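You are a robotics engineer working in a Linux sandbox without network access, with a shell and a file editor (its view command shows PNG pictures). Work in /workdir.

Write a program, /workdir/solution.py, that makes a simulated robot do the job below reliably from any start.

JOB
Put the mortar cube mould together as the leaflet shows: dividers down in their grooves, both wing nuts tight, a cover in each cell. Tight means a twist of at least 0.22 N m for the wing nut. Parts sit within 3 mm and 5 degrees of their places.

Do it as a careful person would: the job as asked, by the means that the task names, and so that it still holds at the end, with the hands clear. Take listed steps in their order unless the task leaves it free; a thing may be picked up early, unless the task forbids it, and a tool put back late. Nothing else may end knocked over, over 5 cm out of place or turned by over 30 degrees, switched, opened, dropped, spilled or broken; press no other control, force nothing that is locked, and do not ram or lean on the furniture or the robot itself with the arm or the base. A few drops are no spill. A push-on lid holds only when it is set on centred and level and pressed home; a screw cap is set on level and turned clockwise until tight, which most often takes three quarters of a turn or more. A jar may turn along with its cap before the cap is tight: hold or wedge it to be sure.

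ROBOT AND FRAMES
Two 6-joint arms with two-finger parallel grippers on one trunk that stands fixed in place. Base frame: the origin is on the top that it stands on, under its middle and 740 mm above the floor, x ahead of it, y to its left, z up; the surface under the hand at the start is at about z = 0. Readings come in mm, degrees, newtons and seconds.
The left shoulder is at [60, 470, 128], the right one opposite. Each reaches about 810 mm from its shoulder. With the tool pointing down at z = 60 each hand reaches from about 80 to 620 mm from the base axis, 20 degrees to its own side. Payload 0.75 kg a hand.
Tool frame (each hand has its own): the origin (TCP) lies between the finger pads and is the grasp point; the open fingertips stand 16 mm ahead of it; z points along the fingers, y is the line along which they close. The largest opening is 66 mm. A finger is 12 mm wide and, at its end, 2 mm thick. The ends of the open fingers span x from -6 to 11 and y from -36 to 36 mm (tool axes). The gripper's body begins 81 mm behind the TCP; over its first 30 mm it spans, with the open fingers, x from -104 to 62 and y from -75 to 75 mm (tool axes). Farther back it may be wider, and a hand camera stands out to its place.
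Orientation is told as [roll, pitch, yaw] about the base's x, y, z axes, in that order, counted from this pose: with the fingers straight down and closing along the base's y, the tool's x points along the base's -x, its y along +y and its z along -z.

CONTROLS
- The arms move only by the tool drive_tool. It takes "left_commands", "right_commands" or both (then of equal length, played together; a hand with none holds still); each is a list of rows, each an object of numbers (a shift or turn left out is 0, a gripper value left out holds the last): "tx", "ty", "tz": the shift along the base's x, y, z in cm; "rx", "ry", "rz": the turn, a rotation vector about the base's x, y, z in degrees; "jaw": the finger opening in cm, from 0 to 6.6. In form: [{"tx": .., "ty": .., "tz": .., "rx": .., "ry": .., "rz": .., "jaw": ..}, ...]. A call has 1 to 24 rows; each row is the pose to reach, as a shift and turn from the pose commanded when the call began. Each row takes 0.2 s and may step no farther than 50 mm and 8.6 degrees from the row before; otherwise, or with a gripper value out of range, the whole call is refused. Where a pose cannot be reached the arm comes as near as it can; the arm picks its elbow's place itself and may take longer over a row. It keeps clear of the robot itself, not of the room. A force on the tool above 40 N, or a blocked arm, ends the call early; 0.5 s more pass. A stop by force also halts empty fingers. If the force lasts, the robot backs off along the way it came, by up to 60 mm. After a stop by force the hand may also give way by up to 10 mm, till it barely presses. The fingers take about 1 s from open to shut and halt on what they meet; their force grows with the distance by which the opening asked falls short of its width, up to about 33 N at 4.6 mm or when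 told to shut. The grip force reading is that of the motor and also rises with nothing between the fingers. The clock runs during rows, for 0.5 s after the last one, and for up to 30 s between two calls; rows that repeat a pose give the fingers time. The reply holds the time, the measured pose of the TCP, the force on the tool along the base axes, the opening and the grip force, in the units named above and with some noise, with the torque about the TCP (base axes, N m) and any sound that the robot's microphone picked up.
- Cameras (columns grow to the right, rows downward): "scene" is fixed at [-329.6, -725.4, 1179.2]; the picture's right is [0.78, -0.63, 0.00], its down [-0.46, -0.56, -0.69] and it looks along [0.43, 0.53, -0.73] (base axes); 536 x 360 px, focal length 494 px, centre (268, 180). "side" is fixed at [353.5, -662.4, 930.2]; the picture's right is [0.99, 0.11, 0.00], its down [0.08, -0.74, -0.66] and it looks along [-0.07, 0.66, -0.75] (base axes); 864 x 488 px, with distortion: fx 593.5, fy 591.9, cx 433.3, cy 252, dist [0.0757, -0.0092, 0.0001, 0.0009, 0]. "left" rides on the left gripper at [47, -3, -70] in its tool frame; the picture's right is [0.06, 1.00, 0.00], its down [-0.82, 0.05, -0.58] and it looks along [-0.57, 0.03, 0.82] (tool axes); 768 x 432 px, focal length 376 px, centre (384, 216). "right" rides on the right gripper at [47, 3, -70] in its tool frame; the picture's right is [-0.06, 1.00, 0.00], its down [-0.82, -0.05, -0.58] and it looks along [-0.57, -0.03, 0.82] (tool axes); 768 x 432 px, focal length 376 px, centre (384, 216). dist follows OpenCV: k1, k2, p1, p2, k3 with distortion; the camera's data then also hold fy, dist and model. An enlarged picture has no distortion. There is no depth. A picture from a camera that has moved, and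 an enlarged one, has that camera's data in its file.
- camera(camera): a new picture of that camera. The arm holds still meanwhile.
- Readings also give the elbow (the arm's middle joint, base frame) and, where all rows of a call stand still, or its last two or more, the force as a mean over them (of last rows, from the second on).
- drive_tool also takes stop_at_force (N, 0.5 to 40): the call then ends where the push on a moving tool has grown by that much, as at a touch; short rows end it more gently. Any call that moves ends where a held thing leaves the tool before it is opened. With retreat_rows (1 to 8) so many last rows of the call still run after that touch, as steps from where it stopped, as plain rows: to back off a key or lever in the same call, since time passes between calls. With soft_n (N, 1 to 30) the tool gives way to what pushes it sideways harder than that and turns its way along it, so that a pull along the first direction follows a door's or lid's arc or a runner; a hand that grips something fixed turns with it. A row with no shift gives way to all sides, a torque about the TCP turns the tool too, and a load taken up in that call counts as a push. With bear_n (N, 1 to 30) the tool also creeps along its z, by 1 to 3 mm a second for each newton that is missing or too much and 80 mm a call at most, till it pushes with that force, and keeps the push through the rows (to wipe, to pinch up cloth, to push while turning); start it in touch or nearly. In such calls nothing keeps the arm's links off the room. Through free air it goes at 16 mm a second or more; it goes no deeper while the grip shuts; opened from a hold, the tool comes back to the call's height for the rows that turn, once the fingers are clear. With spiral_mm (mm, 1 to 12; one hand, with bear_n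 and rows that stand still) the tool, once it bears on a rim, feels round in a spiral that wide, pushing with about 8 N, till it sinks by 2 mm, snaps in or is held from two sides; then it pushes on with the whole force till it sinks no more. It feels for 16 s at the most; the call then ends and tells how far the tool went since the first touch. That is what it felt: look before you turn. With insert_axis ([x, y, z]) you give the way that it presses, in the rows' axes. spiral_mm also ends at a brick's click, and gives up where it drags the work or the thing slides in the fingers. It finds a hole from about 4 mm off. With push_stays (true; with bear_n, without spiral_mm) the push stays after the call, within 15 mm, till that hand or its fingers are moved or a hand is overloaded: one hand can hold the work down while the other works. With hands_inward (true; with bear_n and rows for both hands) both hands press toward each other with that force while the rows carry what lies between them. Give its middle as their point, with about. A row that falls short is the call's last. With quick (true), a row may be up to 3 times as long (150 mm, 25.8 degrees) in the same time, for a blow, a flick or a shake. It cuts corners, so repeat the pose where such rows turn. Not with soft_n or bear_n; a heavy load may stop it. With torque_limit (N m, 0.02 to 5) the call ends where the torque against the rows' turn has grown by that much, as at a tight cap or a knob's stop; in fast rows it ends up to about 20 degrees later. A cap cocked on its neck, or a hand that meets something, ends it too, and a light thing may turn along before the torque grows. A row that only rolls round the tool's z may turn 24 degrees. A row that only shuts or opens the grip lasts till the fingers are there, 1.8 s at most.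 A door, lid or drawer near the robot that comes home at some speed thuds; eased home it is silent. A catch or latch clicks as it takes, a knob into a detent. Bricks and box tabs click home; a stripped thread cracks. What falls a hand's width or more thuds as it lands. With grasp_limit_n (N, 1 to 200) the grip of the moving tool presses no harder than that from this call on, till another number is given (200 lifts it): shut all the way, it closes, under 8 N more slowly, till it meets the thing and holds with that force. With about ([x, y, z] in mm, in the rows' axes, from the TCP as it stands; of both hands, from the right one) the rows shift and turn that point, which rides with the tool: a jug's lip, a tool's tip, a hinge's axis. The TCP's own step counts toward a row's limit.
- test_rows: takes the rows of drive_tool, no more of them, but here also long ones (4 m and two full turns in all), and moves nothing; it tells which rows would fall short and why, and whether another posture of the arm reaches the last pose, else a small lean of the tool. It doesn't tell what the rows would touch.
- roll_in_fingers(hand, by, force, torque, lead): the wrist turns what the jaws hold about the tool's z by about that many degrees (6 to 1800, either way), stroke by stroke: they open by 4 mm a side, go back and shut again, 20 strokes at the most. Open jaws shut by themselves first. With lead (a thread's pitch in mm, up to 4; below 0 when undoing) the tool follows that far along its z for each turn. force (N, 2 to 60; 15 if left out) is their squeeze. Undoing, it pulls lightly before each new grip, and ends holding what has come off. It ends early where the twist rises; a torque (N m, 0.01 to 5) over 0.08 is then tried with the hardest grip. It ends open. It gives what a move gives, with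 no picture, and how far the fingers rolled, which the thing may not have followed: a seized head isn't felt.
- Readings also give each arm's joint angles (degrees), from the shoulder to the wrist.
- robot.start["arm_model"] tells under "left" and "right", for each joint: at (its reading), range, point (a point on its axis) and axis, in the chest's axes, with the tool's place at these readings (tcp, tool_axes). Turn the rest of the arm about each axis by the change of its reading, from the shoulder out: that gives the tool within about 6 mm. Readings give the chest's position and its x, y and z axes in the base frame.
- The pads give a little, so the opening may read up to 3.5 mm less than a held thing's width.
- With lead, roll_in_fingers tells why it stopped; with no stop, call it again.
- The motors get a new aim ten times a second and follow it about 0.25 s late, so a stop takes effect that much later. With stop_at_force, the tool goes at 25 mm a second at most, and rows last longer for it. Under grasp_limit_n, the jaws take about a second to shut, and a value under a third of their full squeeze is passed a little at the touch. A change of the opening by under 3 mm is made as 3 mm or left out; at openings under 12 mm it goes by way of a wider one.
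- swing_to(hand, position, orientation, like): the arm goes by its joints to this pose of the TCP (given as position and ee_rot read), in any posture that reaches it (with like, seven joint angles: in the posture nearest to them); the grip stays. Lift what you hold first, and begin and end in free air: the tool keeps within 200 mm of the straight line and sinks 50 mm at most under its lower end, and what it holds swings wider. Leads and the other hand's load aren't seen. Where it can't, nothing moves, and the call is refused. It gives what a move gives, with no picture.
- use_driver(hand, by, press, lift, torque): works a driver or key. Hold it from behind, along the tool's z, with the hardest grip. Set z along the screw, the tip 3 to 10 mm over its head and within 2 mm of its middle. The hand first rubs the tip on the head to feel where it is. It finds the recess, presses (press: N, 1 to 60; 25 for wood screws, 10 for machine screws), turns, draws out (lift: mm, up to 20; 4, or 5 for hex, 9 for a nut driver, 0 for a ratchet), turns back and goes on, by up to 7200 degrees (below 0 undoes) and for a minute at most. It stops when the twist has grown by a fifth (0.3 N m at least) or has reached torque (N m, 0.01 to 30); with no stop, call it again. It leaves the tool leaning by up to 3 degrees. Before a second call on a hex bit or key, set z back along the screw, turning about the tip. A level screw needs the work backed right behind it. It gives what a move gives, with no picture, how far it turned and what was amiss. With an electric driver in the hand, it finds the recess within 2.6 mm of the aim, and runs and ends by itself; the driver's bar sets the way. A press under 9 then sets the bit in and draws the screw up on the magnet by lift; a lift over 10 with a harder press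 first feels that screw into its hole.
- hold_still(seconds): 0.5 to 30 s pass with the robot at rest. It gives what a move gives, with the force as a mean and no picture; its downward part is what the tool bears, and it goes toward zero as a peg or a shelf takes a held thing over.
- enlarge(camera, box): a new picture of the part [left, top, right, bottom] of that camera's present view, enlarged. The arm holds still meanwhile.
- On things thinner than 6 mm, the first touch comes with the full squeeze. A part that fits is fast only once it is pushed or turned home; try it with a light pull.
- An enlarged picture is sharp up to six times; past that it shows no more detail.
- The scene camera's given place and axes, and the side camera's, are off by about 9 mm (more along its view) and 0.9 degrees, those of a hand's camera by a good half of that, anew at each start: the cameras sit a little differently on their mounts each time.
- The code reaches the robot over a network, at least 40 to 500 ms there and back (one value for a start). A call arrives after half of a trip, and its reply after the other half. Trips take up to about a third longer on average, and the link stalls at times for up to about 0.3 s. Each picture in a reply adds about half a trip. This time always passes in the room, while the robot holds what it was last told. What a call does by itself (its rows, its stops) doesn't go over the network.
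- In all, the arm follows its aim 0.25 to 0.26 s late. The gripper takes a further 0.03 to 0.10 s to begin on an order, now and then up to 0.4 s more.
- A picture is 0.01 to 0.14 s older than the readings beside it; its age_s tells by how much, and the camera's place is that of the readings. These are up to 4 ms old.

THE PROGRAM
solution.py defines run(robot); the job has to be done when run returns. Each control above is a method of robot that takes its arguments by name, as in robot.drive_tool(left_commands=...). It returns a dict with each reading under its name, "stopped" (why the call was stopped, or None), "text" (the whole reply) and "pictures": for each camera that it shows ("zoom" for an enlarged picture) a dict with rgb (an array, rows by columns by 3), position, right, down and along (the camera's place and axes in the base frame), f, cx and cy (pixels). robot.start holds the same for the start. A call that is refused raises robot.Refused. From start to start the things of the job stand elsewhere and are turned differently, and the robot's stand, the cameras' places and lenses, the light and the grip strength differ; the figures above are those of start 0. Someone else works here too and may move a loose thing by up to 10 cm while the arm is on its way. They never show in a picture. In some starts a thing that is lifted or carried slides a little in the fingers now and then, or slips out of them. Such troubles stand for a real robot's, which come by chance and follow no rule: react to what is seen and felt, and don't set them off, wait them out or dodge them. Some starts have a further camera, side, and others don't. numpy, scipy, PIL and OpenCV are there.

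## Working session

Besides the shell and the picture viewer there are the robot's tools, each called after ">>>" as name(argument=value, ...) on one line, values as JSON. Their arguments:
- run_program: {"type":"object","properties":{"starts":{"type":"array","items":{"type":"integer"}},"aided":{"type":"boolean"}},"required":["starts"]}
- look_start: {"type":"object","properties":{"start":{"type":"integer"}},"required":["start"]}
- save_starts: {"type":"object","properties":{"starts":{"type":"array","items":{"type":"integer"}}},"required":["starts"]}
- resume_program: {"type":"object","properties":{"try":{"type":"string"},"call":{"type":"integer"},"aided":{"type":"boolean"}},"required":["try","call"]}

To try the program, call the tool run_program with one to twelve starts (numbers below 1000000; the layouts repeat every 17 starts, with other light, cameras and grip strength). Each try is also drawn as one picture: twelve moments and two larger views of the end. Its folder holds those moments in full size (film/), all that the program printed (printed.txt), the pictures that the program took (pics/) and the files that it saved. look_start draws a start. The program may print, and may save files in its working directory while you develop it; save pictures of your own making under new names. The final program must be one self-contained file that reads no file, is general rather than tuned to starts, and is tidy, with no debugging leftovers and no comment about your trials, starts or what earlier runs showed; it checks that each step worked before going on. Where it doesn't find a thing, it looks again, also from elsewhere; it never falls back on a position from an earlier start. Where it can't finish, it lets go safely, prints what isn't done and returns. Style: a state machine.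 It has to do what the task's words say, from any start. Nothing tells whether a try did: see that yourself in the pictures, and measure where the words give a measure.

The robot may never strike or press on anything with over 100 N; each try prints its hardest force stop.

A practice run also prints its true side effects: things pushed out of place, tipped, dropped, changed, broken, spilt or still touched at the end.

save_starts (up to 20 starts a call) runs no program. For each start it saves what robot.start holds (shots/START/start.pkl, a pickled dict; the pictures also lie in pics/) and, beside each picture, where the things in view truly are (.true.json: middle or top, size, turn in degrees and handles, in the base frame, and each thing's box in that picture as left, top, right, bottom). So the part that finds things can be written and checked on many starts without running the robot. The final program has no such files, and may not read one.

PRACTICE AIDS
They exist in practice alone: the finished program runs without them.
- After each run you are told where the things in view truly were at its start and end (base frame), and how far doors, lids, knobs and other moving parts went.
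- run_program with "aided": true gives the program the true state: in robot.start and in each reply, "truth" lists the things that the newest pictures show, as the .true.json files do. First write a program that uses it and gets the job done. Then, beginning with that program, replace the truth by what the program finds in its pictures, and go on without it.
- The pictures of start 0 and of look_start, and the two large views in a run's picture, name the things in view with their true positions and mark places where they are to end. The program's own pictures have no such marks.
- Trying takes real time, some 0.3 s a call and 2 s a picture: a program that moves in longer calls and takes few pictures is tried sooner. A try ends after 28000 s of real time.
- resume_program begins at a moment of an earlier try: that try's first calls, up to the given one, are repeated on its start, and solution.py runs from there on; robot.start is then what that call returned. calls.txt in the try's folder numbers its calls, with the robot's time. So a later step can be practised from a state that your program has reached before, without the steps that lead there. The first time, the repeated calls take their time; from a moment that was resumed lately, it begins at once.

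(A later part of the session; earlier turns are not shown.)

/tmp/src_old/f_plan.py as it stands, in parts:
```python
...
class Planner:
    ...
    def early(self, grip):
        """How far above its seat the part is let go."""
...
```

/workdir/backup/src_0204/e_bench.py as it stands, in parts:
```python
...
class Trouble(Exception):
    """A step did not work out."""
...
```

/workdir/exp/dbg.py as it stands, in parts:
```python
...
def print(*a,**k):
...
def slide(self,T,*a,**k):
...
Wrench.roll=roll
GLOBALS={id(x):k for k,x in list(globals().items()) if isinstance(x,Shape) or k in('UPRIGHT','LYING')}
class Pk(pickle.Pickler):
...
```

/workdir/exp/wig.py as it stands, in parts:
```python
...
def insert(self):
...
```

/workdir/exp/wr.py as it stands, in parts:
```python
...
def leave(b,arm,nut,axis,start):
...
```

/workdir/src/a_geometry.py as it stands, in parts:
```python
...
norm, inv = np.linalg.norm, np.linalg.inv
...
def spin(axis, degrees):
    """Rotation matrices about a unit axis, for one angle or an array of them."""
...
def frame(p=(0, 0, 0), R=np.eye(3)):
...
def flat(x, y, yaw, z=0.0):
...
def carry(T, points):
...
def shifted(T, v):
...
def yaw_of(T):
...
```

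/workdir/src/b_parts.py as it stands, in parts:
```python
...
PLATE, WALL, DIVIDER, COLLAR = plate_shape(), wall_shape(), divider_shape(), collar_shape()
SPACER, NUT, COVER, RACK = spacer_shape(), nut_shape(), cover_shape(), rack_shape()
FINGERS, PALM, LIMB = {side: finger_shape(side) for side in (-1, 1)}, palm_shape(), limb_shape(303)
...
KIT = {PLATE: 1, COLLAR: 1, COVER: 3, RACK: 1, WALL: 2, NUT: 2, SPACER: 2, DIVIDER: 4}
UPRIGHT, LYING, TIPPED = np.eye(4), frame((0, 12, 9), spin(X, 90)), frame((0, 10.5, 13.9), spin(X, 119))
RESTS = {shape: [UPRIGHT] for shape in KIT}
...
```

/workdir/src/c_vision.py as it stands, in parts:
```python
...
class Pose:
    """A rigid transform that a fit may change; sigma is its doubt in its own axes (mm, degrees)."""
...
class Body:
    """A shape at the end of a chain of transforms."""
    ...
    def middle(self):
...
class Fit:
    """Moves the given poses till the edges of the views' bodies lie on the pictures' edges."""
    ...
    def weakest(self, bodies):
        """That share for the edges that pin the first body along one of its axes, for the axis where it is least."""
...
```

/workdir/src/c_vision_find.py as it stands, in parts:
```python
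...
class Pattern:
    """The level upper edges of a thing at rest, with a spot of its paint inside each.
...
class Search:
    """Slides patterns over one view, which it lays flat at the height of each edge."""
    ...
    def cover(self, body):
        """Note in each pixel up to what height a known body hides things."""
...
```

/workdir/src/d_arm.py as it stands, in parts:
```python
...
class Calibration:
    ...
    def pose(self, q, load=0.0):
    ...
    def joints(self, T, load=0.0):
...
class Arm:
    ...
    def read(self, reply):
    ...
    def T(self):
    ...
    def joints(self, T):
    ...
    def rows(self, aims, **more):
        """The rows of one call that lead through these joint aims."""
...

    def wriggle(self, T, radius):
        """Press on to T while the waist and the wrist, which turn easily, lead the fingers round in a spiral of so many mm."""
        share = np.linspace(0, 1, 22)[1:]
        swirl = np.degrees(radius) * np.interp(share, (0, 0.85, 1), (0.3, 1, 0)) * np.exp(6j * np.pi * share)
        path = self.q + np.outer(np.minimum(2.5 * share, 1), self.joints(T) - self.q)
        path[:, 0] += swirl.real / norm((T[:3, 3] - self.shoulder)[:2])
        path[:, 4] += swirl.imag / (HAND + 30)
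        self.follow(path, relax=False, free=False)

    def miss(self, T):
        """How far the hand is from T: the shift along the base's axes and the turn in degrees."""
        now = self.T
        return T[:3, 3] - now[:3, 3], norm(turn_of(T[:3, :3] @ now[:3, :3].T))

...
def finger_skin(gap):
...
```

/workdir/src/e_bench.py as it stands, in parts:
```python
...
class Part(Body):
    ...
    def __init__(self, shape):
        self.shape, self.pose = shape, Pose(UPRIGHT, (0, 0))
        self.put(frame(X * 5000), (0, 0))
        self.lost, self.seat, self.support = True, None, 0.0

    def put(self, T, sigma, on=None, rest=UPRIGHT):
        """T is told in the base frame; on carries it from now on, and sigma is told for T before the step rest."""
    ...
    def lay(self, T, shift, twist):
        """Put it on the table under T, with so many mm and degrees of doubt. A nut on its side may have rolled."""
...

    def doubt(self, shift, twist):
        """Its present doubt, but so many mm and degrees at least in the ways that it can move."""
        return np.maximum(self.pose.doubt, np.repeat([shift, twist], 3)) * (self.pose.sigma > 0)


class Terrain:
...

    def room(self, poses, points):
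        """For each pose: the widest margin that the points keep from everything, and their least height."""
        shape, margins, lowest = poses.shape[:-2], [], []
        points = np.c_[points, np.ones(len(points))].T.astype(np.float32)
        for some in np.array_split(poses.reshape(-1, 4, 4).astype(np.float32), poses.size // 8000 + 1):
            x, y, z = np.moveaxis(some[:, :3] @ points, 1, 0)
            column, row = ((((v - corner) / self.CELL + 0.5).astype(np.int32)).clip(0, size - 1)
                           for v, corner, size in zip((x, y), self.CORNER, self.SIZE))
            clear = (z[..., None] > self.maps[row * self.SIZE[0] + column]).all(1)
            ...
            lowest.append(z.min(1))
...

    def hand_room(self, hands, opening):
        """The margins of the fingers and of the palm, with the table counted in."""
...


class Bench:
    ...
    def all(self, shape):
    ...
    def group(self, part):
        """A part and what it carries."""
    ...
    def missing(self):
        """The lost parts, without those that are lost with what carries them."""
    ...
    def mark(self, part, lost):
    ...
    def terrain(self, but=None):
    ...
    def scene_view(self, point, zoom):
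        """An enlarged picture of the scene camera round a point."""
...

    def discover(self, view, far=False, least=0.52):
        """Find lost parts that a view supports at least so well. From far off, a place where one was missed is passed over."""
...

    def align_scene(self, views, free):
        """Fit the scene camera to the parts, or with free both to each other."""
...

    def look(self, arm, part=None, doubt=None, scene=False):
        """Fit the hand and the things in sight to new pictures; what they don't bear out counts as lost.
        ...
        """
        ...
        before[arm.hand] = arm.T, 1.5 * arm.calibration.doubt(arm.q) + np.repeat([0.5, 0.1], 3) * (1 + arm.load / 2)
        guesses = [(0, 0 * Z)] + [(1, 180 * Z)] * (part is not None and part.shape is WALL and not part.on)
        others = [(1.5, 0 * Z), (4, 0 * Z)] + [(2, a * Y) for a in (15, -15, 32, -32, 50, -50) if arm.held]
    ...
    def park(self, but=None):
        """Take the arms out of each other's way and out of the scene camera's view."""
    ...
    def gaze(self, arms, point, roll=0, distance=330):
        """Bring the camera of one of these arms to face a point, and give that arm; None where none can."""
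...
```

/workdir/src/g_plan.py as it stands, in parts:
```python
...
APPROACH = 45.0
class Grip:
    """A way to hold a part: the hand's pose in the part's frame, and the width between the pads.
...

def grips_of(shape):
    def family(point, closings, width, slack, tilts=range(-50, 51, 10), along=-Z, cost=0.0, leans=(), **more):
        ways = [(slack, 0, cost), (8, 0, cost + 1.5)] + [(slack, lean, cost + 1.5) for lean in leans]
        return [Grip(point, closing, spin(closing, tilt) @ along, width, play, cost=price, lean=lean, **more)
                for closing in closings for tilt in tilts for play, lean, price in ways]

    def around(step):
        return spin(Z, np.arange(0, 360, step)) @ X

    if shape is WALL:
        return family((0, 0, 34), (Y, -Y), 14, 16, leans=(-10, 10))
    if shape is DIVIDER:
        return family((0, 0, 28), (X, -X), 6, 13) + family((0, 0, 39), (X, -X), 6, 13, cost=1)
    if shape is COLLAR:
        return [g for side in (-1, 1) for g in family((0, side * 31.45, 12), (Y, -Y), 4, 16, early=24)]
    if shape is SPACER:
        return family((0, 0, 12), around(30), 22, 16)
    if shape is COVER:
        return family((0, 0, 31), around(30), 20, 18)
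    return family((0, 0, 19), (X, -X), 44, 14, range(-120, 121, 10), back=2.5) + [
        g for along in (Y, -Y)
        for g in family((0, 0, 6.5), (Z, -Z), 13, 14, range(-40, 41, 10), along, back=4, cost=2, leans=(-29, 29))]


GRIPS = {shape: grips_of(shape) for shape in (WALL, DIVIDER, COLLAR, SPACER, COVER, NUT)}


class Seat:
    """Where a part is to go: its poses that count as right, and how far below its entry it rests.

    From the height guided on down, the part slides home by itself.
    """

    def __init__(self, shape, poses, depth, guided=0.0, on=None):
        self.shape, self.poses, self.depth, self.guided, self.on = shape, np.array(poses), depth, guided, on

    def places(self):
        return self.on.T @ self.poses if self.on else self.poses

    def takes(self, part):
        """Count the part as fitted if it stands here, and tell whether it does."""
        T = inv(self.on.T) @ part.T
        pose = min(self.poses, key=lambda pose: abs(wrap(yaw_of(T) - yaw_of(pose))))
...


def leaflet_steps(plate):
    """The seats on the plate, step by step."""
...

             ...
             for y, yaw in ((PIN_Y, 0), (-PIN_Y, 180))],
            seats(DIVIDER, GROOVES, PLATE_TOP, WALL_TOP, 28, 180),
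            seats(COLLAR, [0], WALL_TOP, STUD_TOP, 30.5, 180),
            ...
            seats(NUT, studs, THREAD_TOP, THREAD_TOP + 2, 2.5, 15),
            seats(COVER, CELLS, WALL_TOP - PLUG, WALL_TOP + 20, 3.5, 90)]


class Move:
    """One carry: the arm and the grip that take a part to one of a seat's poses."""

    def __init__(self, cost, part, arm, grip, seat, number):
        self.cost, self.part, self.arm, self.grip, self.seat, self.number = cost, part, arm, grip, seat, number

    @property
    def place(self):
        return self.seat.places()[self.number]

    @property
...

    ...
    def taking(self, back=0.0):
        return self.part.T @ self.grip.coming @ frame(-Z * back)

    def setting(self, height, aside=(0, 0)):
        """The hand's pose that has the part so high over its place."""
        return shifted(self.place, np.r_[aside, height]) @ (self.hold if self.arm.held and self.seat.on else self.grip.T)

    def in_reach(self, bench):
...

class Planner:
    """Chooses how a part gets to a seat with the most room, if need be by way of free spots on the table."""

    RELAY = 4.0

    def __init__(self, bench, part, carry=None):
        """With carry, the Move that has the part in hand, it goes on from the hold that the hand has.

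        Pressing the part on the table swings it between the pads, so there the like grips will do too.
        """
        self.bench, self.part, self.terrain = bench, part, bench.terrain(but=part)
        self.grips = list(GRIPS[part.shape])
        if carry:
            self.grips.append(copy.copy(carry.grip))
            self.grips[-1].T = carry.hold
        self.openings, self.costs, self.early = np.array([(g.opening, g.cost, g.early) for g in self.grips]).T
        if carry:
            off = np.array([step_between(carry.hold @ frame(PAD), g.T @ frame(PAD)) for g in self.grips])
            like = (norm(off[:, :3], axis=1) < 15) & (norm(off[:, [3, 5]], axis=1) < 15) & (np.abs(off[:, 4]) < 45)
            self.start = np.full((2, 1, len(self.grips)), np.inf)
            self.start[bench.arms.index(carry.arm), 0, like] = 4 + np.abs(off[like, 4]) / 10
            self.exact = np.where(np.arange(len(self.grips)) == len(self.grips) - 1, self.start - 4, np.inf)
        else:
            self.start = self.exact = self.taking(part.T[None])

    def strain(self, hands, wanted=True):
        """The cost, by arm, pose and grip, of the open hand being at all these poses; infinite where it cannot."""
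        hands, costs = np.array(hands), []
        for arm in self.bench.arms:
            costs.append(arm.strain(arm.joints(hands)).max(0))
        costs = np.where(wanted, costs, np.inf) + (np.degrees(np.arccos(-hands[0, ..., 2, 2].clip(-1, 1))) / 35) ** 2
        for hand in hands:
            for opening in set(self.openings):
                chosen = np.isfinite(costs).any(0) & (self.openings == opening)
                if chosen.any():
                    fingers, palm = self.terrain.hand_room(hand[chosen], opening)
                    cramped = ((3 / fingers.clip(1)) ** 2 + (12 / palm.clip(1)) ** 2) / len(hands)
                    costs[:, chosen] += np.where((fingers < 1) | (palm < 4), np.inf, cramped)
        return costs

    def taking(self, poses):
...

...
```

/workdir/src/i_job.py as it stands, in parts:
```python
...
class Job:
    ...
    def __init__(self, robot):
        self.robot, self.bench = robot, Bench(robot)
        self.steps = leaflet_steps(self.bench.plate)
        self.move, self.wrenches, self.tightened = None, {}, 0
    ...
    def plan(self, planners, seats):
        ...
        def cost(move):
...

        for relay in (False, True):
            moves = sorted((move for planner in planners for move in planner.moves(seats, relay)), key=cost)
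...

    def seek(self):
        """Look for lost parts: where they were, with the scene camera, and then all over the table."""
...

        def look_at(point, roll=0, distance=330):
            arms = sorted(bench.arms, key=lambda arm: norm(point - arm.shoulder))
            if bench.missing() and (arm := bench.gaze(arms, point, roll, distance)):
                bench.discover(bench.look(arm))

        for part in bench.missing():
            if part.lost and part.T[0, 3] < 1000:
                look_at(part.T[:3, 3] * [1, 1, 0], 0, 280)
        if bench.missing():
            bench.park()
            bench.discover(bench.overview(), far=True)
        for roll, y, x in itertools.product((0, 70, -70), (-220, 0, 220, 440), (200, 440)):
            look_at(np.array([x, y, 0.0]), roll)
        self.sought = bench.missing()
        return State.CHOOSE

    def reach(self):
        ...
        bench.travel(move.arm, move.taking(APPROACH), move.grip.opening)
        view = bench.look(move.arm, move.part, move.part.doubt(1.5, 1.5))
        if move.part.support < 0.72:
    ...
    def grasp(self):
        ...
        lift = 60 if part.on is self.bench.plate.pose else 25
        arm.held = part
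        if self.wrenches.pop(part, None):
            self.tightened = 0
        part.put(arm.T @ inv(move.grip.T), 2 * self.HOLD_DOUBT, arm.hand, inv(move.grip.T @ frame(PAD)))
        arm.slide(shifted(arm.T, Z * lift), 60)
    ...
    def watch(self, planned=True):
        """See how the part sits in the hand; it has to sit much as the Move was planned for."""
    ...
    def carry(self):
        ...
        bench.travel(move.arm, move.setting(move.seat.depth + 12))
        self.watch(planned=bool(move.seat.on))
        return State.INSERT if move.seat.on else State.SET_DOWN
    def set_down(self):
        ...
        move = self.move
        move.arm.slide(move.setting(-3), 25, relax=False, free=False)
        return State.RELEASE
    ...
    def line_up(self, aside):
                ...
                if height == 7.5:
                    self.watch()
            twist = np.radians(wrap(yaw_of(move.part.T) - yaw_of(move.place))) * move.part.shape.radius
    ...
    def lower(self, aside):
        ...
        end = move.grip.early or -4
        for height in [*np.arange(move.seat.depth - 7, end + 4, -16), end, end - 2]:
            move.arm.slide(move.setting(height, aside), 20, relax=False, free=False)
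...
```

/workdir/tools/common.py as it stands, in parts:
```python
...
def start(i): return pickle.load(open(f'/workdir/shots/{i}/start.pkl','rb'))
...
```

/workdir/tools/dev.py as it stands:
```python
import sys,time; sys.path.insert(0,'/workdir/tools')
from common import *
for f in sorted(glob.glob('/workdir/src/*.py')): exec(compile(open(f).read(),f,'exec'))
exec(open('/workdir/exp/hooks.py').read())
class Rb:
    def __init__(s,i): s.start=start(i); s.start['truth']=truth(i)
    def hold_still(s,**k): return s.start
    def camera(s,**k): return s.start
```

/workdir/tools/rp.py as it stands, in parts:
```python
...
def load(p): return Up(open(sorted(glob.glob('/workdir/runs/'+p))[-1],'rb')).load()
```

>>> resume_program(try="038_start77", call=207, aided=true)

```text
start 77: the program ran to its end; ended at 755 s after 247 calls; force stops 0; side effects: mould divider3 is still touched; picture: runs/040_start77/film.png
truly, at the start (base frame, mm): mould plate middle [358.0, 43.0, 49.0], turned -91.0 degrees; mould wall middle [390.0, 430.0, 25.0], turned -107.0 degrees; mould wall middle [476.0, -33.0, 25.0], turned 72.0 degrees; divider middle [284.0, 482.0, 31.0], turned -88.0 degrees; divider middle [285.0, 446.0, 31.0], turned -88.0 degrees; divider middle [287.0, 410.0, 31.0], turned -88.0 degrees; divider middle [288.0, 374.0, 31.0], turned -88.0 degrees; filling collar middle [335.0, -202.0, 10.0], turned 0.0 degrees; spacer middle [257.0, 35.0, 10.0], turned -97.0 degrees; spacer middle [156.0, -131.0, 10.0], turned 86.0 degrees; cell cover middle [148.0, 191.0, 20.0], turned -121.0 degrees; cell cover middle [62.0, 270.0, 20.0], turned 79.0 degrees; cell cover middle [315.0, 265.0, 20.0], turned -35.0 degrees; wing nut middle [234.0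, -89.0, 9.0], turned -16.0 degrees; wing nut middle [423.0, -280.0, 9.0], turned -31.0 degrees; pier brick middle [438.0, -359.0, 17.0], turned 93.0 degrees
truly, at the end (base frame, mm): mould plate middle [358.0, 43.0, 49.0], turned -91.0 degrees; mould wall middle [326.0, 44.0, 39.0], turned 89.0 degrees; mould wall middle [391.0, 42.0, 39.0], turned -91.0 degrees; divider middle [284.0, 482.0, 31.0], turned -88.0 degrees; divider middle [285.0, 446.0, 31.0], turned -88.0 degrees; divider middle [287.0, 410.0, 31.0], turned -88.0 degrees; divider middle [360.0, 72.0, 103.0], turned -90.0 degrees; filling collar middle [335.0, -202.0, 10.0], turned 0.0 degrees; spacer middle [257.0, 35.0, 10.0], turned -97.0 degrees; spacer middle [156.0, -131.0, 10.0], turned 86.0 degrees; cell cover middle [148.0, 191.0, 20.0], turned -121.0 degrees; cell cover middle [62.0, 270.0, 20.0], turned 79.0 degrees; cell cover middle [315.0, 265.0, 20.0], turned -35.0 degrees; wing nut middle [234.0, -89.0, 9.0], turned -16.0 degrees; wing nut middle [423.0, -280.0, 9.0], turned -31.0 degrees; keystone middle [474.0, -780.0, 36.0], turned -95.0 degrees
```

```bash
cd /workdir; grep -E "TRY|plan|\*\*|Error" runs/040_start77/log.txt | cut -c13-230
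```

```text
  plan divider left at [266 346 6] -> seat [337 42 14] tilt 0/0 q3 138/77 cost 1.2 early 0 0.2s
  plan divider left at [264 346 29] -> seat [337 42 14] tilt 2/1 q3 135/76 cost 0.6 early 0 0.0s
TRY r 0.0 entry [-0.0 2.4 51.0 0.1 -0.1 -0.0] | [-0.3 1.9 47.9 3.6 0.2 -0.2] top -0.3 | [-1.3 0.2 49.6 -0.1 0.9 0.1] top -0.3 swing [0.1 -3.9 0.0]
TRY r 1.5 entry [0.5 -1.3 52.0 -0.1 -0.1 -0.0] | [0.6 -0.4 44.6 -0.5 -0.3 -0.1] top -5.1 swing [-0.1 0.7 -0.1]
TRY r 2.5 entry [0.6 0.1 53.4 -0.4 -0.0 0.1] | [-1.7 2.0 49.0 1.3 0.2 -0.0] top -0.4 | [-0.1 1.4 49.3 0.3 0.6 -0.2] top -0.5 swing [0.3 -1.7 -0.0]
TRY r 0.0 entry [-1.9 -0.9 51.7 -0.2 0.3 0.0] | [0.7 -0.1 47.0 -0.1 -0.3 -0.0] top -2.9 | [0.7 0.3 42.9 0.1 -0.2 -0.0] top -7.0 swing [0.0 0.2 -0.1]
TRY r 1.5 entry [-0.1 0.2 52.4 0.0 -0.1 0.2] | [1.1 0.6 44.1 -0.2 -0.4 -0.1] top -5.8 swing [0.2 0.3 -0.0]
TRY r 2.5 entry [-1.4 -0.2 51.0 -0.1 0.2 0.1] | [-1.5 0.2 49.2 -0.2 0.1 -0.1] top -0.7 | [0.4 0.5 45.9 0.2 -0.3 -0.2] top -4.0 swing [0.3 -0.0 -0.1]
TRY r 0.0 entry [0.9 1.8 51.4 0.3 -0.0 -0.1] | [1.0 1.0 49.0 2.0 0.2 -0.5] top 0.0 | [1.0 -0.5 43.7 -0.5 -0.0 -0.1] top -6.1 swing [-0.1 -2.0 -0.2]
TRY r 1.5 entry [1.4 -0.4 51.3 -0.1 0.2 -0.0] | [1.2 -0.1 47.9 0.2 -0.0 -0.0] top -2.0 | [1.1 -0.4 43.9 -0.7 -0.1 0.0] top -5.7 swing [-0.2 0.5 0.0]
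TRY r 2.5 entry [1.2 -0.8 52.2 -0.0 -0.4 0.1] | [1.0 -0.8 45.2 -0.4 0.2 -0.2] top -4.6 swing [0.0 0.1 0.1]
TRY r 0.0 entry [2.2 -0.8 50.9 -0.0 -0.1 0.4] | [-0.2 -0.3 47.9 0.3 0.1 0.0] top -2.0 | [0.5 -0.1 43.9 -0.1 -0.0 -0.2] top -6.0 swing [0.2 0.1 0.0]
TRY r 1.5 entry [0.2 -0.3 52.0 -0.1 -0.1 -0.3] | [0.7 -0.6 45.0 0.0 -0.5 0.1] top -4.9 swing [0.3 -0.0 0.0]
TRY r 2.5 entry [0.0 2.6 52.4 0.2 -0.1 0.2] | [-0.0 -0.3 46.1 -0.4 -0.0 -0.0] top -3.7 swing [0.1 0.2 0.1]
TRY r 0.0 entry [-1.2 -0.7 51.3 0.0 0.1 -0.2] | [0.9 -0.3 46.4 0.5 -0.4 -0.3] top -3.3 swing [0.2 -0.3 -0.0]
TRY r 1.5 entry [1.0 0.3 50.3 0.1 -0.5 -0.1] | [1.2 0.7 46.0 0.1 -0.4 0.0] top -3.9 swing [0.2 -0.2 -0.1]
TRY r 2.5 entry [2.1 -1.8 51.5 -0.1 -0.2 -0.1] | [1.5 -0.9 45.5 0.0 0.0 0.1] top -4.5 swing [-0.0 0.2 -0.1]
TRY r 0.0 entry [-1.5 1.2 53.0 -0.3 0.2 -0.4] | [-0.3 0.5 49.5 0.7 -0.1 0.4] top -0.1 | [1.4 -0.2 42.0 -0.3 -0.6 0.0] top -7.8 swing [0.6 -0.7 0.1]
TRY r 1.5 entry [-1.5 1.0 52.0 0.1 0.0 0.0] | [-0.6 4.2 47.4 5.3 0.1 0.2] top 0.1 | [0.3 0.5 49.7 0.3 0.5 -0.1] top -0.1 swing [0.2 -5.8 0.4]
TRY r 2.5 entry [-1.3 0.9 52.5 -0.1 -0.2 0.1] | [-2.1 -0.8 49.8 0.1 0.5 -0.1] top -0.2 | [-2.5 -1.6 49.6 0.4 0.8 0.5] top -0.1 swing [0.2 -1.2 0.2]
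```

```bash
cd /workdir; grep "takes" runs/038_start77/log.txt | head -3; cat tools/rp.py; python - <<'E'
import sys; sys.path.insert(0,'tools')
from rp import *
import glob
for f in ['038_start77/job_0207*','038_start77/job_0340*','038_start80/job_0179*','038_start73/job_0179*']:
    job=load(f); b=job.bench
    print(f,[ (p.shape.name,np.round(p.pose.T[:2,3],2),round(yaw_of(p.pose.T),2)) for p in b.kit if p.seat])
E
```

```text
 119  196.7   takes True [-0.4 -0.5 -0.3 -0.6 -0.2  0. ]
 207  324.5   takes True [ 0.5  0.7 -0.1  0.6  0.1 -0. ]
 262  422.7   takes True [ 0.6 -0.2  0.6  0.3  0.7 -0. ]
from dev import *
import pickle
class Up(pickle.Unpickler):
    def persistent_load(s,k): return None if k=='robot' else np.zeros(k[1],np.uint8) if isinstance(k,tuple) else globals()[k]
    def find_class(s,m,n): return globals()[n] if n in globals() and 'numpy' not in m else super().find_class(m,n)
def load(p): return Up(open(sorted(glob.glob('/workdir/runs/'+p))[-1],'rb')).load()
038_start77/job_0207* [('wall', array([-0.68, 32.2 ]), np.float64(-0.01)), ('wall', array([ -0.46, -32.71]), np.float64(179.96))]
038_start77/job_0340* [('wall', array([-0.54, 32.01]), np.float64(-0.01)), ('wall', array([ -0.26, -32.2 ]), np.float64(-179.93)), ('divider', array([84.1 , -0.59]), np.float64(-179.96)), ('divider', array([27.51, -0.26]), np.float64(179.99))]
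038_start80/job_0179* [('wall', array([-0.  , 31.56]), np.float64(0.02)), ('wall', array([ -0.19, -32.15]), np.float64(-179.97))]
038_start73/job_0179* [('wall', array([  0.5 , -32.17]), np.float64(-179.72)), ('wall', array([-0.37, 31.11]), np.float64(0.14))]
```

```bash
cd /workdir; python - <<'E'
import re
def sub(p,a,b):
    s=open(p).read(); assert s.count(a)==1,(p,a[:60],s.count(a)); open(p,'w').write(s.replace(a,b))
def between(p,a,b,new):
    s=open(p).read(); i=s.index(a); j=s.index(b,i) if b else len(s); open(p,'w').write(s[:i]+new+s[j:])
between('src/d_arm.py','    def wriggle(','    def miss(','')
between('src/b_parts.py','UPRIGHT, LYING, TIPPED =',None,'''REVERSIBLE = (WALL, DIVIDER, SPACER)
UPRIGHT = np.eye(4)


def lying(shape, tilts, rolls):
    """Poses of a part that touches the table, rolled about its own z and then tilted about x by these angles."""
    turns = [spin(X, tilt) @ spin(Z, roll) for tilt in tilts for roll in rolls]
    return [frame((0, -R[1] @ shape.middle, -np.min(shape.points @ R[2])), R) for R in turns]


QUARTERS = (0, 90, 180, 270)
# How a part may be found at first, how else it can come to rest, and from which leans it falls upright.
LAID_OUT = {shape: [UPRIGHT] for shape in KIT} | {NUT: [UPRIGHT] + lying(NUT, [90], [0])}
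FALLEN = {WALL: lying(WALL, [90], QUARTERS), DIVIDER: lying(DIVIDER, [90], QUARTERS),
          SPACER: lying(SPACER, [90], range(0, 360, 30)),
          COVER: lying(COVER, [120], QUARTERS) + lying(COVER, [180], [0]),
          NUT: lying(NUT, [90], (15, 165, 195, 345)) + lying(NUT, [119], (0, 180))}
LEANING = {COVER: lying(COVER, (20, 40), QUARTERS), NUT: lying(NUT, (20, 33), (0, 180))}


def rests_of(shape):
    return LAID_OUT[shape] + FALLEN.get(shape, [])


def unlike(shape, poses):
    """Those of the poses that don't merely repeat another by the shape's symmetry."""
    return [T for T in poses if (np.degrees(np.arctan2(*T[2, :2].round(6) + 0.0)) + 0.1) % 360 < max(shape.period, 1)]


def tumbles_of(shape):
    """A coarse grid of all the ways in which a part may lie across other things."""
    poses = [UPRIGHT]
    for tilt in np.arange(22.5, 91 if shape in REVERSIBLE else 181, 22.5):
        poses += lying(shape, [tilt], np.linspace(0, 360, 4 * round(4 * np.sin(np.radians(tilt))) or 1, endpoint=False))
    return [T for T in unlike(shape, poses) if np.max(carry(T, shape.points)[:, 2]) < 140]


def settled(shape, T):
    """The pose that a part takes when it is let go at T on the table, and the rest that it is then in."""
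    rest = max(rests_of(shape), key=lambda rest: rest[2, :3] @ T[2, :3])
    return flat(*carry(T, shape.middle)[:2], yaw_of(T @ inv(rest))) @ rest, rest
''')
E
cat src/a_geometry.py src/b_parts.py > /tmp/t.py; cat >> /tmp/t.py <<'E'
for s in KIT: print(s.name,s.middle.round(2),len(rests_of(s)),len(unlike(s,rests_of(s))),len(tumbles_of(s)),[T[2,:3].round(2).tolist() for T in unlike(s,rests_of(s))])
for T in FALLEN[COVER][:1]+FALLEN[NUT][-2:-1]:
    s=COVER if T is FALLEN[COVER][0] else NUT
    print(np.sort(carry(T,s.points)[:,2])[:8].round(2))
E
python /tmp/t.py
```

```text
plate [ 0.   0.  48.5] 1 1 9 [[0.0, 0.0, 1.0]]
collar [0.  0.  9.9] 1 1 23 [[0.0, 0.0, 1.0]]
cover [ 0.  0. 20.] 6 3 24 [[0.0, 0.0, 1.0], [0.0, 0.87, -0.5], [0.0, 0.0, -1.0]]
rack [0.   0.   7.75] 1 1 33 [[0.0, 0.0, 1.0]]
wall [ 0.  0. 25.] 5 5 27 [[0.0, 0.0, 1.0], [0.0, 1.0, 0.0], [1.0, 0.0, 0.0], [0.0, -1.0, 0.0], [-1.0, -0.0, 0.0]]
wing nut [ 0.  0. 12.] 8 5 46 [[0.0, 0.0, 1.0], [0.0, 1.0, 0.0], [0.26, 0.97, 0.0], [0.26, -0.97, 0.0], [0.0, 0.87, -0.48]]
spacer [ 0.  0. 10.] 13 2 5 [[0.0, 0.0, 1.0], [0.0, 1.0, 0.0]]
divider [ 0.  0. 25.] 5 3 27 [[0.0, 0.0, 1.0], [0.0, 1.0, 0.0], [1.0, 0.0, 0.0]]
[0.   0.25 0.25 0.39 1.1  1.1  1.58 1.58]
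[0.   0.43 0.43 0.43 0.43 1.06 1.06 3.96]
```

```bash
cd /workdir; cat > tools/ed.py <<'E'
def sub(p,a,b):
    s=open(p).read(); assert s.count(a)==1,(p,a[:60],s.count(a)); open(p,'w').write(s.replace(a,b))
def between(p,a,b,new):
    s=open(p).read(); i=s.index(a); j=s.index(b,i) if b else len(s); open(p,'w').write(s[:i]+new+s[j:])
E
python - <<'E'
import sys; sys.path.insert(0,'tools')
from ed import *
p='src/e_bench.py'
between(p,'    def room(self, poses, points):','    def hand_room(','''    def _over(self, poses, points):
        """Batch by batch: the heights of the points at these poses, and those of the maps under them."""
        points = np.c_[points, np.ones(len(points))].T.astype(np.float32)
        for some in np.array_split(poses.reshape(-1, 4, 4).astype(np.float32), poses.size // 8000 + 1):
            x, y, z = np.moveaxis(some[:, :3] @ points, 1, 0)
            column, row = ((((v - corner) / self.CELL + 0.5).astype(np.int32)).clip(0, size - 1)
                           for v, corner, size in zip((x, y), self.CORNER, self.SIZE))
            yield z, self.maps[row * self.SIZE[0] + column]

    def room(self, poses, points):
        """For each pose: the widest margin that the points keep from everything, and their least height."""
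        rooms = [(np.r_[0, self.MARGINS][(z[..., None] > maps).all(1).sum(1)], z.min(1)) for z, maps in self._over(poses, points)]
        return np.concatenate(rooms, 1).reshape(2, *poses.shape[:-2])

    def rise(self, hands, opening):
        """By how much each hand has to be raised for its fingertips to be just clear of what is under them."""
        tips = finger_skin(opening)
        return np.concatenate([(maps[..., 0].clip(1.2) + 0.1 - z).max(1).clip(0)
                               for z, maps in self._over(hands, tips[tips[:, 2] > 0])])

''')
between(p,'    def discover(self','    def align_scene(','''    def fits_in(self, body):
        """Whether a body keeps out of all the parts whose places are known."""
        return all(body.distance(p) > -2 and norm(body.middle - p.middle) > 5 for p in self.kit
                   if not p.lost and norm(body.middle - p.middle) < body.shape.radius + p.shape.radius)

    def discover(self, view, far=False, least=0.52):
        """Find lost parts on the table that a view supports at least so well.

        From far off, a place where one was missed is passed over.
        """
        if not self.missing():
            return
        view.bodies = [p for p in self.kit if not p.lost]
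        search = Search(view, *self.AREA)
        for shape in KIT:
            wanted = [p for p in self.missing() if p.shape is shape]
            missed, finds = [p.middle for p in wanted if far], []
            rests = unlike(shape, rests_of(shape)) if any(p.handled for p in wanted) else LAID_OUT[shape]
            for rest in rests if wanted else ():
                members = [(p.shape, rest @ inv(wanted[0].T) @ p.T) for p in self.group(wanted[0])]
                pattern = Pattern(members, shape.period if rest is UPRIGHT and len(members) == 1 else 360)
                finds += [(weight, T @ rest) for weight, T in search.finds(pattern, len(wanted) + 3, least)]
            for _, T in sorted(finds, key=lambda find: -find[0]):
                found = Body(shape, T)
                if wanted and self.fits_in(found) and all(norm(found.middle - place) > 8 for place in missed):
                    part = min(wanted, key=lambda p: norm(p.middle - found.middle))
                    wanted.remove(part)
                    part.lay(part.likelier(T), 2.5, 2)
                    self.mark(part, False)
                    for member in self.group(part):
                        search.cover(member)

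    def rummage(self, view, part):
        """Find a lost part near where it was, however it lies and whatever it lies on."""
        shape, known = part.shape, [p for p in self.kit if not p.lost]
        view.bodies = [p for p in known if p.shape is shape]
        search = Search(view, part.middle[:2] - 100, part.middle[:2] + 100)
        guesses = [(score, T @ raised) for tumble in tumbles_of(shape) for height in (4, 45)
                   for raised in [shifted(tumble, Z * height)]
                   for score, T in search.guesses(Pattern([(shape, raised)], 360), 2)]
        views, finds = [copy.copy(view), self.scene_view(part.middle, 3.5)], []
        for view in views:
            view.screens = view.screens + known
        for _, T in sorted(guesses, key=lambda guess: -guess[0])[:24]:
            pose = Pose(T @ frame(shape.middle), (4, 9))
            ray = Pose(frame(R=views[0].T[:3, :3]), (0, 0, 12, 0, 0, 0))
            body = Body(shape, ray, inv(ray.T), pose, frame(-shape.middle))
            for view in views:
                view.bodies = [body]
            fit = Fit(views, [pose, ray], rounds=4)
            support, length = fit.support()
            if support > 0.6 and fit.weakest([body]) > 0.4 and self.fits_in(body):
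                finds.append(((support - 0.5) * length, body.T))
        if finds:
            part.leave(part.likelier(max(finds, key=lambda find: find[0])[1]))
            self.mark(part, False)

''')
sub(p,'''        self.lost, self.seat, self.support = True, None, 0.0
''','''        self.lost, self.handled, self.seat, self.support = True, False, None, 0.0
''')
sub(p,'''    def doubt(self, shift, twist):''','''    def leave(self, T):
        """Put it at T, where it has fallen: on the table if that agrees, and else free in all ways."""
        self.lay(T, 2, 2)
        if np.abs(carry(self.T, self.shape.points) - carry(T, self.shape.points))[:, 2].max() > 3:
            self.put(T, (2, 3), rest=frame(-self.shape.middle))

    def likelier(self, T):
        """T, or the pose upside down that looks the same, whichever is more like the pose that it had."""
        if self.shape in REVERSIBLE and 2 * T[2, 2] + T[:3, 0] @ self.T[:3, 0] < 0:
            return T @ frame(2 * self.shape.middle, spin(Y, 180))
        return T

    def doubt(self, shift, twist):''')
sub(p,"part.shape is WALL and not part.on)","part.shape is WALL and not part.on and part.T[2, 2] > 0.9)")

p='src/g_plan.py'
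between(p,'def grips_of(shape):','class Seat:','''def grips_of(shape):
    def family(point, closing, width, slack, tilt, along=-Z, cost=0.0, leans=(), **more):
        """Grips that close either way along a line, with the hand tilted about it by up to so many degrees."""
        ways = [(slack, 0, cost), (8, 0, cost + 1.5)] + [(slack, lean, cost + 1.5) for lean in leans]
        grips = [Grip(point, side * closing, spin(closing, a) @ along, width, play, cost=price, lean=lean, **more)
                 for side in (1, -1) for a in range(-tilt, tilt + 1, 10) for play, lean, price in ways]
        return [g for g in grips if Body(PALM, g.T).distance(Body(shape, UPRIGHT)) > 0]

    def around(*more, **named):
        return [g for closing in spin(Z, range(0, 180, 30)) @ X for g in family(more[0], closing, *more[1:], **named)]

    def across_height(point, width, slack, alongs, **more):
        return [g for along in alongs for g in family(point, Z, width, slack, 40, along, cost=2, **more)]

    if shape is WALL:
        return family((0, 0, 34), Y, 14, 16, 50, leans=(-10, 10)) + across_height((0, 0, 25), 50, 16, (Y, -Y))
    if shape is DIVIDER:
        return (family((0, 0, 28), X, 6, 13, 60) + family((0, 0, 39), X, 6, 13, 50, cost=1)
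                + family((0, 0, 30), Y, 57, 9, 130, cost=2) + across_height((0, 0, 25), 50, 14, (X, -X)))
    if shape is COLLAR:
        return [g for side in (-1, 1) for g in family((0, side * 31.45, 12), Y, 4, 16, 50, early=24)]
    if shape is SPACER:
        return around((0, 0, 12), 22, 16, 120)
    if shape is COVER:
        return around((0, 0, 31), 20, 18, 90) + [g for closing in (X, Y) for g in family((0, 0, 8), closing, 53, 12, 180, cost=3)]
    return family((0, 0, 19), X, 44, 14, 150, back=2.5) + across_height((0, 0, 6.5), 13, 14, (Y, -Y), back=4, leans=(-29, 29))


GRIPS = {shape: grips_of(shape) for shape in (WALL, DIVIDER, COLLAR, SPACER, COVER, NUT)}


''')
between(p,'class Seat:','    def takes(','''class Seat:
    """Where a part is to go: its poses that count as right, and how far below its entry it rests.

    From the height guided on down, the part slides home by itself. A seat between parts shifts with their play.
    """

    def __init__(self, shape, poses, depth, guided=0.0, on=None, between=()):
        self.shape, self.poses, self.depth, self.guided = shape, np.array(poses), depth, guided
        self.on, self.between = on, between

    def places(self):
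        play = sum(part.pose.T[:3, 3] * [1, 1, 0] / len(self.between) for part in self.between)
        return self.on.T @ shifted(self.poses, play) if self.on else self.poses

''')
between(p,'def leaflet_steps(plate):','    studs =','''def leaflet_steps(plate, walls):
    """The seats on the plate, step by step."""
    def seats(shape, places, z, top, guided, step, between=()):
        return [Seat(shape, [flat(x, 0, yaw, z) for yaw in range(0, 360, step)], top - z, guided, plate.pose, between)
                for x in places]

''')
sub(p,"WALL_TOP, 28, 180)","WALL_TOP, 28, 180, walls)")
sub(p,"WALL_TOP + 20, 3.5, 90)","WALL_TOP + 20, 3.5, 90, walls)")
between(p,'class Move:','    @property\n    def place','''class Move:
    """One carry: the arm and the grip that take a part to one of a seat's poses.

    A flat part is taken with the hand raised by so many mm, which has the fingertips on what it lies on.
    """

    def __init__(self, cost, part, arm, grip, rise, seat, number):
        self.cost, self.part, self.arm, self.grip, self.rise, self.seat, self.number = cost, part, arm, grip, rise, seat, number

''')
sub(p,"return self.part.T @ self.grip.coming @ frame(-Z * back)","return shifted(self.part.T @ self.grip.coming @ frame(-Z * back), Z * self.rise)")
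sub(p,"(self.hold if self.arm.held and self.seat.on else self.grip.T)","(self.hold if self.arm.held else self.grip.T)")
between(p,'class Planner:',None,'''class Planner:
    """Chooses how a part gets to a seat with the most room, if need be by way of free spots on the table.

    Its costs are arrays by arm, pose and grip, and infinite for what cannot be done.
    """

    RELAY = 4.0

    def __init__(self, bench, part, carry=None):
        """With carry, the Move that has the part in hand, it goes on from the hold that the hand has."""
        self.bench, self.part, self.terrain = bench, part, bench.terrain(but=part)
        self.grips = list(GRIPS[part.shape])
        if carry:
            self.grips.append(copy.copy(carry.grip))
            self.grips[-1].T, self.grips[-1].cost = carry.hold, np.inf
        self.openings, self.costs, self.early = np.array([(g.opening, g.cost, g.early) for g in self.grips]).T
        self.holds, self.comings = np.array([(g.T, g.coming) for g in self.grips]).swapaxes(0, 1)
        if carry:
            self.start, self.rises = np.full((2, 1, len(self.grips)), np.inf), np.zeros((1, len(self.grips)))
            self.start[bench.arms.index(carry.arm), 0, -1] = 0
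        else:
            self.start, self.rises = self.taking(part.T[None])

    def batches(self, poses, holds, wanted):
        """For each opening: the numbers of the poses and grips that leave the hand steep enough, and its poses there."""
        steep = (poses[:, 2] @ holds[:, :, 2].T < -0.45) & wanted
        for opening in set(self.openings):
            pose, grip = np.nonzero(steep & (self.openings == opening))
            if len(pose):
                yield opening, pose, grip, poses[pose] @ holds[grip]

    def strain(self, hands, opening):
        """The cost, by arm and column, of the open hand being at the poses in all these rows."""
        hands = np.array(hands)
        costs = np.array([arm.strain(arm.joints(hands)).max(0) for arm in self.bench.arms])
        for hand in hands:
            chosen = np.isfinite(costs).any(0)
            fingers, palm = self.terrain.hand_room(hand[chosen], opening)
            cramped = ((3 / fingers.clip(1)) ** 2 + (12 / palm.clip(1)) ** 2) / len(hands)
            costs[:, chosen] += np.where((fingers < 1) | (palm < 4), np.inf, cramped)
        return costs + (np.degrees(np.arccos(-hands[0, :, 2, 2].clip(-1, 1))) / 35) ** 2

    def taking(self, poses):
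        """The costs of taking the part from these poses, and how far the hand is raised for it."""
        costs, rises = np.full((2, len(poses), len(self.grips)), np.inf), np.zeros((len(poses), len(self.grips)))
        for opening, pose, grip, hands in self.batches(poses, self.comings, np.isfinite(self.costs)):
            rise = self.terrain.rise(hands, opening)
            pose, grip, hands, rise = (column[rise < 8.5] for column in (pose, grip, hands, rise))
            hands, rises[pose, grip] = shifted(hands, np.outer(rise, Z)), np.maximum(rise - 2.5, 0)
            costs[:, pose, grip] = self.strain([hands @ frame(-Z * back) for back in (0, 20, APPROACH)], opening) + (rise / 5) ** 2
        return self.costs + costs, rises

    def setting(self, seat, wanted=True):
        costs = np.full((2, len(seat.poses), len(self.grips)), np.inf)
        for opening, pose, grip, hands in self.batches(seat.places(), self.holds, wanted):
            low = shifted(hands, np.outer(self.early[grip] if seat.on else self.terrain.rise(hands, opening).clip(0, 2.5), Z))
            costs[:, pose, grip] = self.strain([low, shifted(hands, Z * (seat.depth + 8)), low @ frame(-Z * 30)], opening)
        return costs

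    def spots(self, rests):
        """A seat made of these rests at places on the table that are well clear of everything."""
        shape = self.part.shape
        x, y = np.mgrid[190:470:20, -230:340:20].reshape(2, -1)
        points, skin = np.c_[x, y, 0 * x], np.vstack([shape.points, shape.skin[::3]])
        poses = frame(points)[:, None] @ frame(R=spin(Z, np.arange(0, 360, 30)))

        def free(poses, rest):
            return self.terrain.room(poses, carry(rest, skin) * [1, 1, 0])[0] >= 12

        ring = np.vstack([r * spin(Z, np.arange(0, 360, 15)) @ X + Z * r / 2 for r in (25, 50, 80, 110)])
        openness = sum(self.terrain.room(frame(points), piece)[0] for piece in np.split(ring, 16))
        worth, chosen = np.where(free(poses, UPRIGHT).any(1), openness - norm(points - [280, 0, 0], axis=1) / 5, -np.inf), []
        for _ in range(4):
            best = np.argmax(worth)
            if np.isfinite(worth[best]):
                chosen += [T @ rest for rest in rests for T in poses[best][free(poses[best], rest)]]
            worth[norm(points - points[best], axis=1) < 90] = -np.inf
        return Seat(shape, chosen, 6 + shape.radius / 4)

    def options(self, seats, rests):
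        """Seats that the part may go to next, with the costs from there on; rests are those allowed on the way."""
        options = [(seat, self.setting(seat, bool(rests) or np.isfinite(self.start).any(0))) for seat in seats]
        if rests and len((spots := self.spots(rests)).poses):
            by_spot = setting = self.setting(spots)
            if seats:
                retaking = self.taking(np.array([settled(spots.shape, T)[0] for T in spots.poses]))[0]
                onward = np.min([costs.min(1, keepdims=True) for _, costs in options], 0)
                for _ in range(3):
                    by_spot = setting + self.RELAY + (retaking + onward).min((0, 2))[:, None]
                    onward = np.minimum(onward, by_spot.min(1, keepdims=True))
            options.append((spots, by_spot))
        return options

    def moves(self, seats, rests):
        """The cheapest few Moves toward these seats; with no seats, just to the table."""
        moves = []
        for seat, costs in self.options(seats, rests):
            costs = costs + self.start
            for index in np.argsort(costs, None)[:40]:
                arm, number, grip = np.unravel_index(index, costs.shape)
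                if np.isfinite(costs.flat[index]):
                    moves.append(Move(costs.flat[index], self.part, self.bench.arms[arm], self.grips[grip],
                                      self.rises[0, grip], seat, number))
        return moves
''')

p='src/i_job.py'
sub(p,"leaflet_steps(self.bench.plate)","leaflet_steps(self.bench.plate, self.bench.all(WALL))")
between(p,"        for relay in (False, True):","    def seek(",'''        shape = (seats or [self.move.part])[0].shape
        upright = [UPRIGHT] + LEANING.get(shape, [])
        for rests, dearest in (([], 8), (upright, 25), (upright + FALLEN.get(shape, []), np.inf)):
            moves = sorted((move for planner in planners for move in planner.moves(seats, rests)), key=cost)
            for move in moves[:30]:
                if cost(move) < dearest and move.in_reach(self.bench):
                    self.move = move
                    return
        raise Trouble("no way is found to take a %s to its place" % shape.name)

''')
between(p,"        def look_at(point, roll=0","        if bench.missing():\n            bench.park()",'''        def look_at(point, roll=0, distance=330):
            arms = sorted(bench.arms, key=lambda arm: norm(point - arm.shoulder))
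            if bench.missing() and (arm := bench.gaze(arms, point, roll, distance)):
                return bench.look(arm)

        for part, (roll, distance) in itertools.product(bench.missing(), ((0, 290), (70, 240), (-70, 240))):
            if part.lost and part.T[0, 3] < 1000 and (view := look_at(part.middle * [1, 1, 0], roll, distance)):
                if part.lost and part.handled:
                    bench.rummage(view, part)
                bench.discover(view)
''')
sub(p,"            look_at(np.array([x, y, 0.0]), roll)\n","            if view := look_at(np.array([x, y, 0.0]), roll):\n                bench.discover(view)\n")
sub(p,"        self.sought = bench.missing()\n","        self.sought = bench.missing()\n        self.setbacks += 3 * bool(self.sought)\n")
sub(p,"move.part.doubt(1.5, 1.5))","move.part.doubt(1.5, 1.5), scene=move.part.pose.sigma.all())")
sub(p,"        arm.held = part\n","        arm.held, part.handled = part, True\n")
sub(p,"part.put(arm.T @ inv(move.grip.T), 2","part.put(shifted(arm.T, -Z * move.rise) @ inv(move.grip.T), 2")
sub(p,"self.watch(planned=bool(move.seat.on))","self.watch()")
sub(p,"move.arm.slide(move.setting(-3), 25, relax=False, free=False)","move.arm.slide(move.setting(5), 50, relax=False)\n        move.arm.slide(move.setting(-1.5), 15, relax=False, free=False)")
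sub(p,"[*np.arange(move.seat.depth - 7, end + 4, -16), end, end - 2]:","[*np.arange(move.seat.depth - 7, end + 4, -16), end, end - 2]:")
E
sed -i "s/k in('UPRIGHT','LYING')/k=='UPRIGHT'/" exp/dbg.py; head -30 tools/dev.py; cat tools/t20.py
```

```text
import sys,time; sys.path.insert(0,'/workdir/tools')
from common import *
for f in sorted(glob.glob('/workdir/src/*.py')): exec(compile(open(f).read(),f,'exec'))
exec(open('/workdir/exp/hooks.py').read())
class Rb:
    def __init__(s,i): s.start=start(i); s.start['truth']=truth(i)
    def hold_still(s,**k): return s.start
    def camera(s,**k): return s.start
from dev import *
class R3(Rb):
    Refused=KeyError
def job_for(k):
    r=R3(k); j=Job(r); b=j.bench; b.reaches=lambda *a:True
    tr=r.start['truth']; used=[]
    for t in tr:
        s=KIND.get(t['name'])
        if s and s is not DIVIDER and s is not RACK:
            p=next((p for p in b.all(s) if p.lost),None)
            if p: p.lay(true_T(t),1,1); b.mark(p,False)
    D=[t for t in tr if t['name']=='divider']; c=np.mean([t['centre'] for t in D],0)
    rack=b.all(RACK)[0]; rack.lay(flat(c[0],c[1],D[0]['yaw']),1,1); b.mark(rack,False)
    far=max(carry(p.T,p.shape.points)[:,0].max() for p in b.kit if not p.lost and -90<p.T[1,3]<300)
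    b.leaflet=Body(LEAFLET,flat(max(535,far+16),100,0)); b.take_in(b.leaflet)
    return j
if __name__=='__main__':
  for k in map(int,sys.argv[1:]):
    j=job_for(k); b=j.bench; out=[]
    if b.missing(): out.append('MISSING %s'%[p.shape.name for p in b.missing()])
    try:
      while seats:=j.open_seats:
        if seats[0].shape is COVER and not j.tight:
            for n in b.all(NUT):
                w=Wrench(b,n); out.append('W%s t%.0f q%.0f span%.0f'%(w.arm.name[0],angle(w.axis,-Z),w.arm.joints(w.hand(0))[2],w.high-w.low))
            j.tightened=3
        parts=[p for p in b.all(seats[0].shape) if not (p.seat or p.lost)]
        j.plan([Planner(b,p) for p in parts],seats); m=j.move
        q=[m.arm.joints(T)[2] for T in (m.taking(),m.setting(0))]; t=[angle(T[:3,2],-Z) for T in (m.taking(),m.setting(0))]
        if m.cost>2.5 or min(q)<50 or not m.seat.on: out.append('%s%s %s c%.1f t%.0f/%.0f q%.0f/%.0f%s'%(m.part.shape.name[:3],'' if m.seat.on else '*',m.arm.name[0],m.cost,*t,*q,' E'*bool(m.grip.early)+' L'*(not np.allclose(m.grip.T,m.grip.coming))+' N'*(m.grip.opening-m.grip.width==8)))
        if m.seat.on: m.part.put(m.place,(1,1),m.seat.on); m.seat.takes(m.part)
        else: m.part.lay(m.place,1,1)
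    except Trouble as e: out.append(str(e).upper())
    print(k,' | '.join(out))
```

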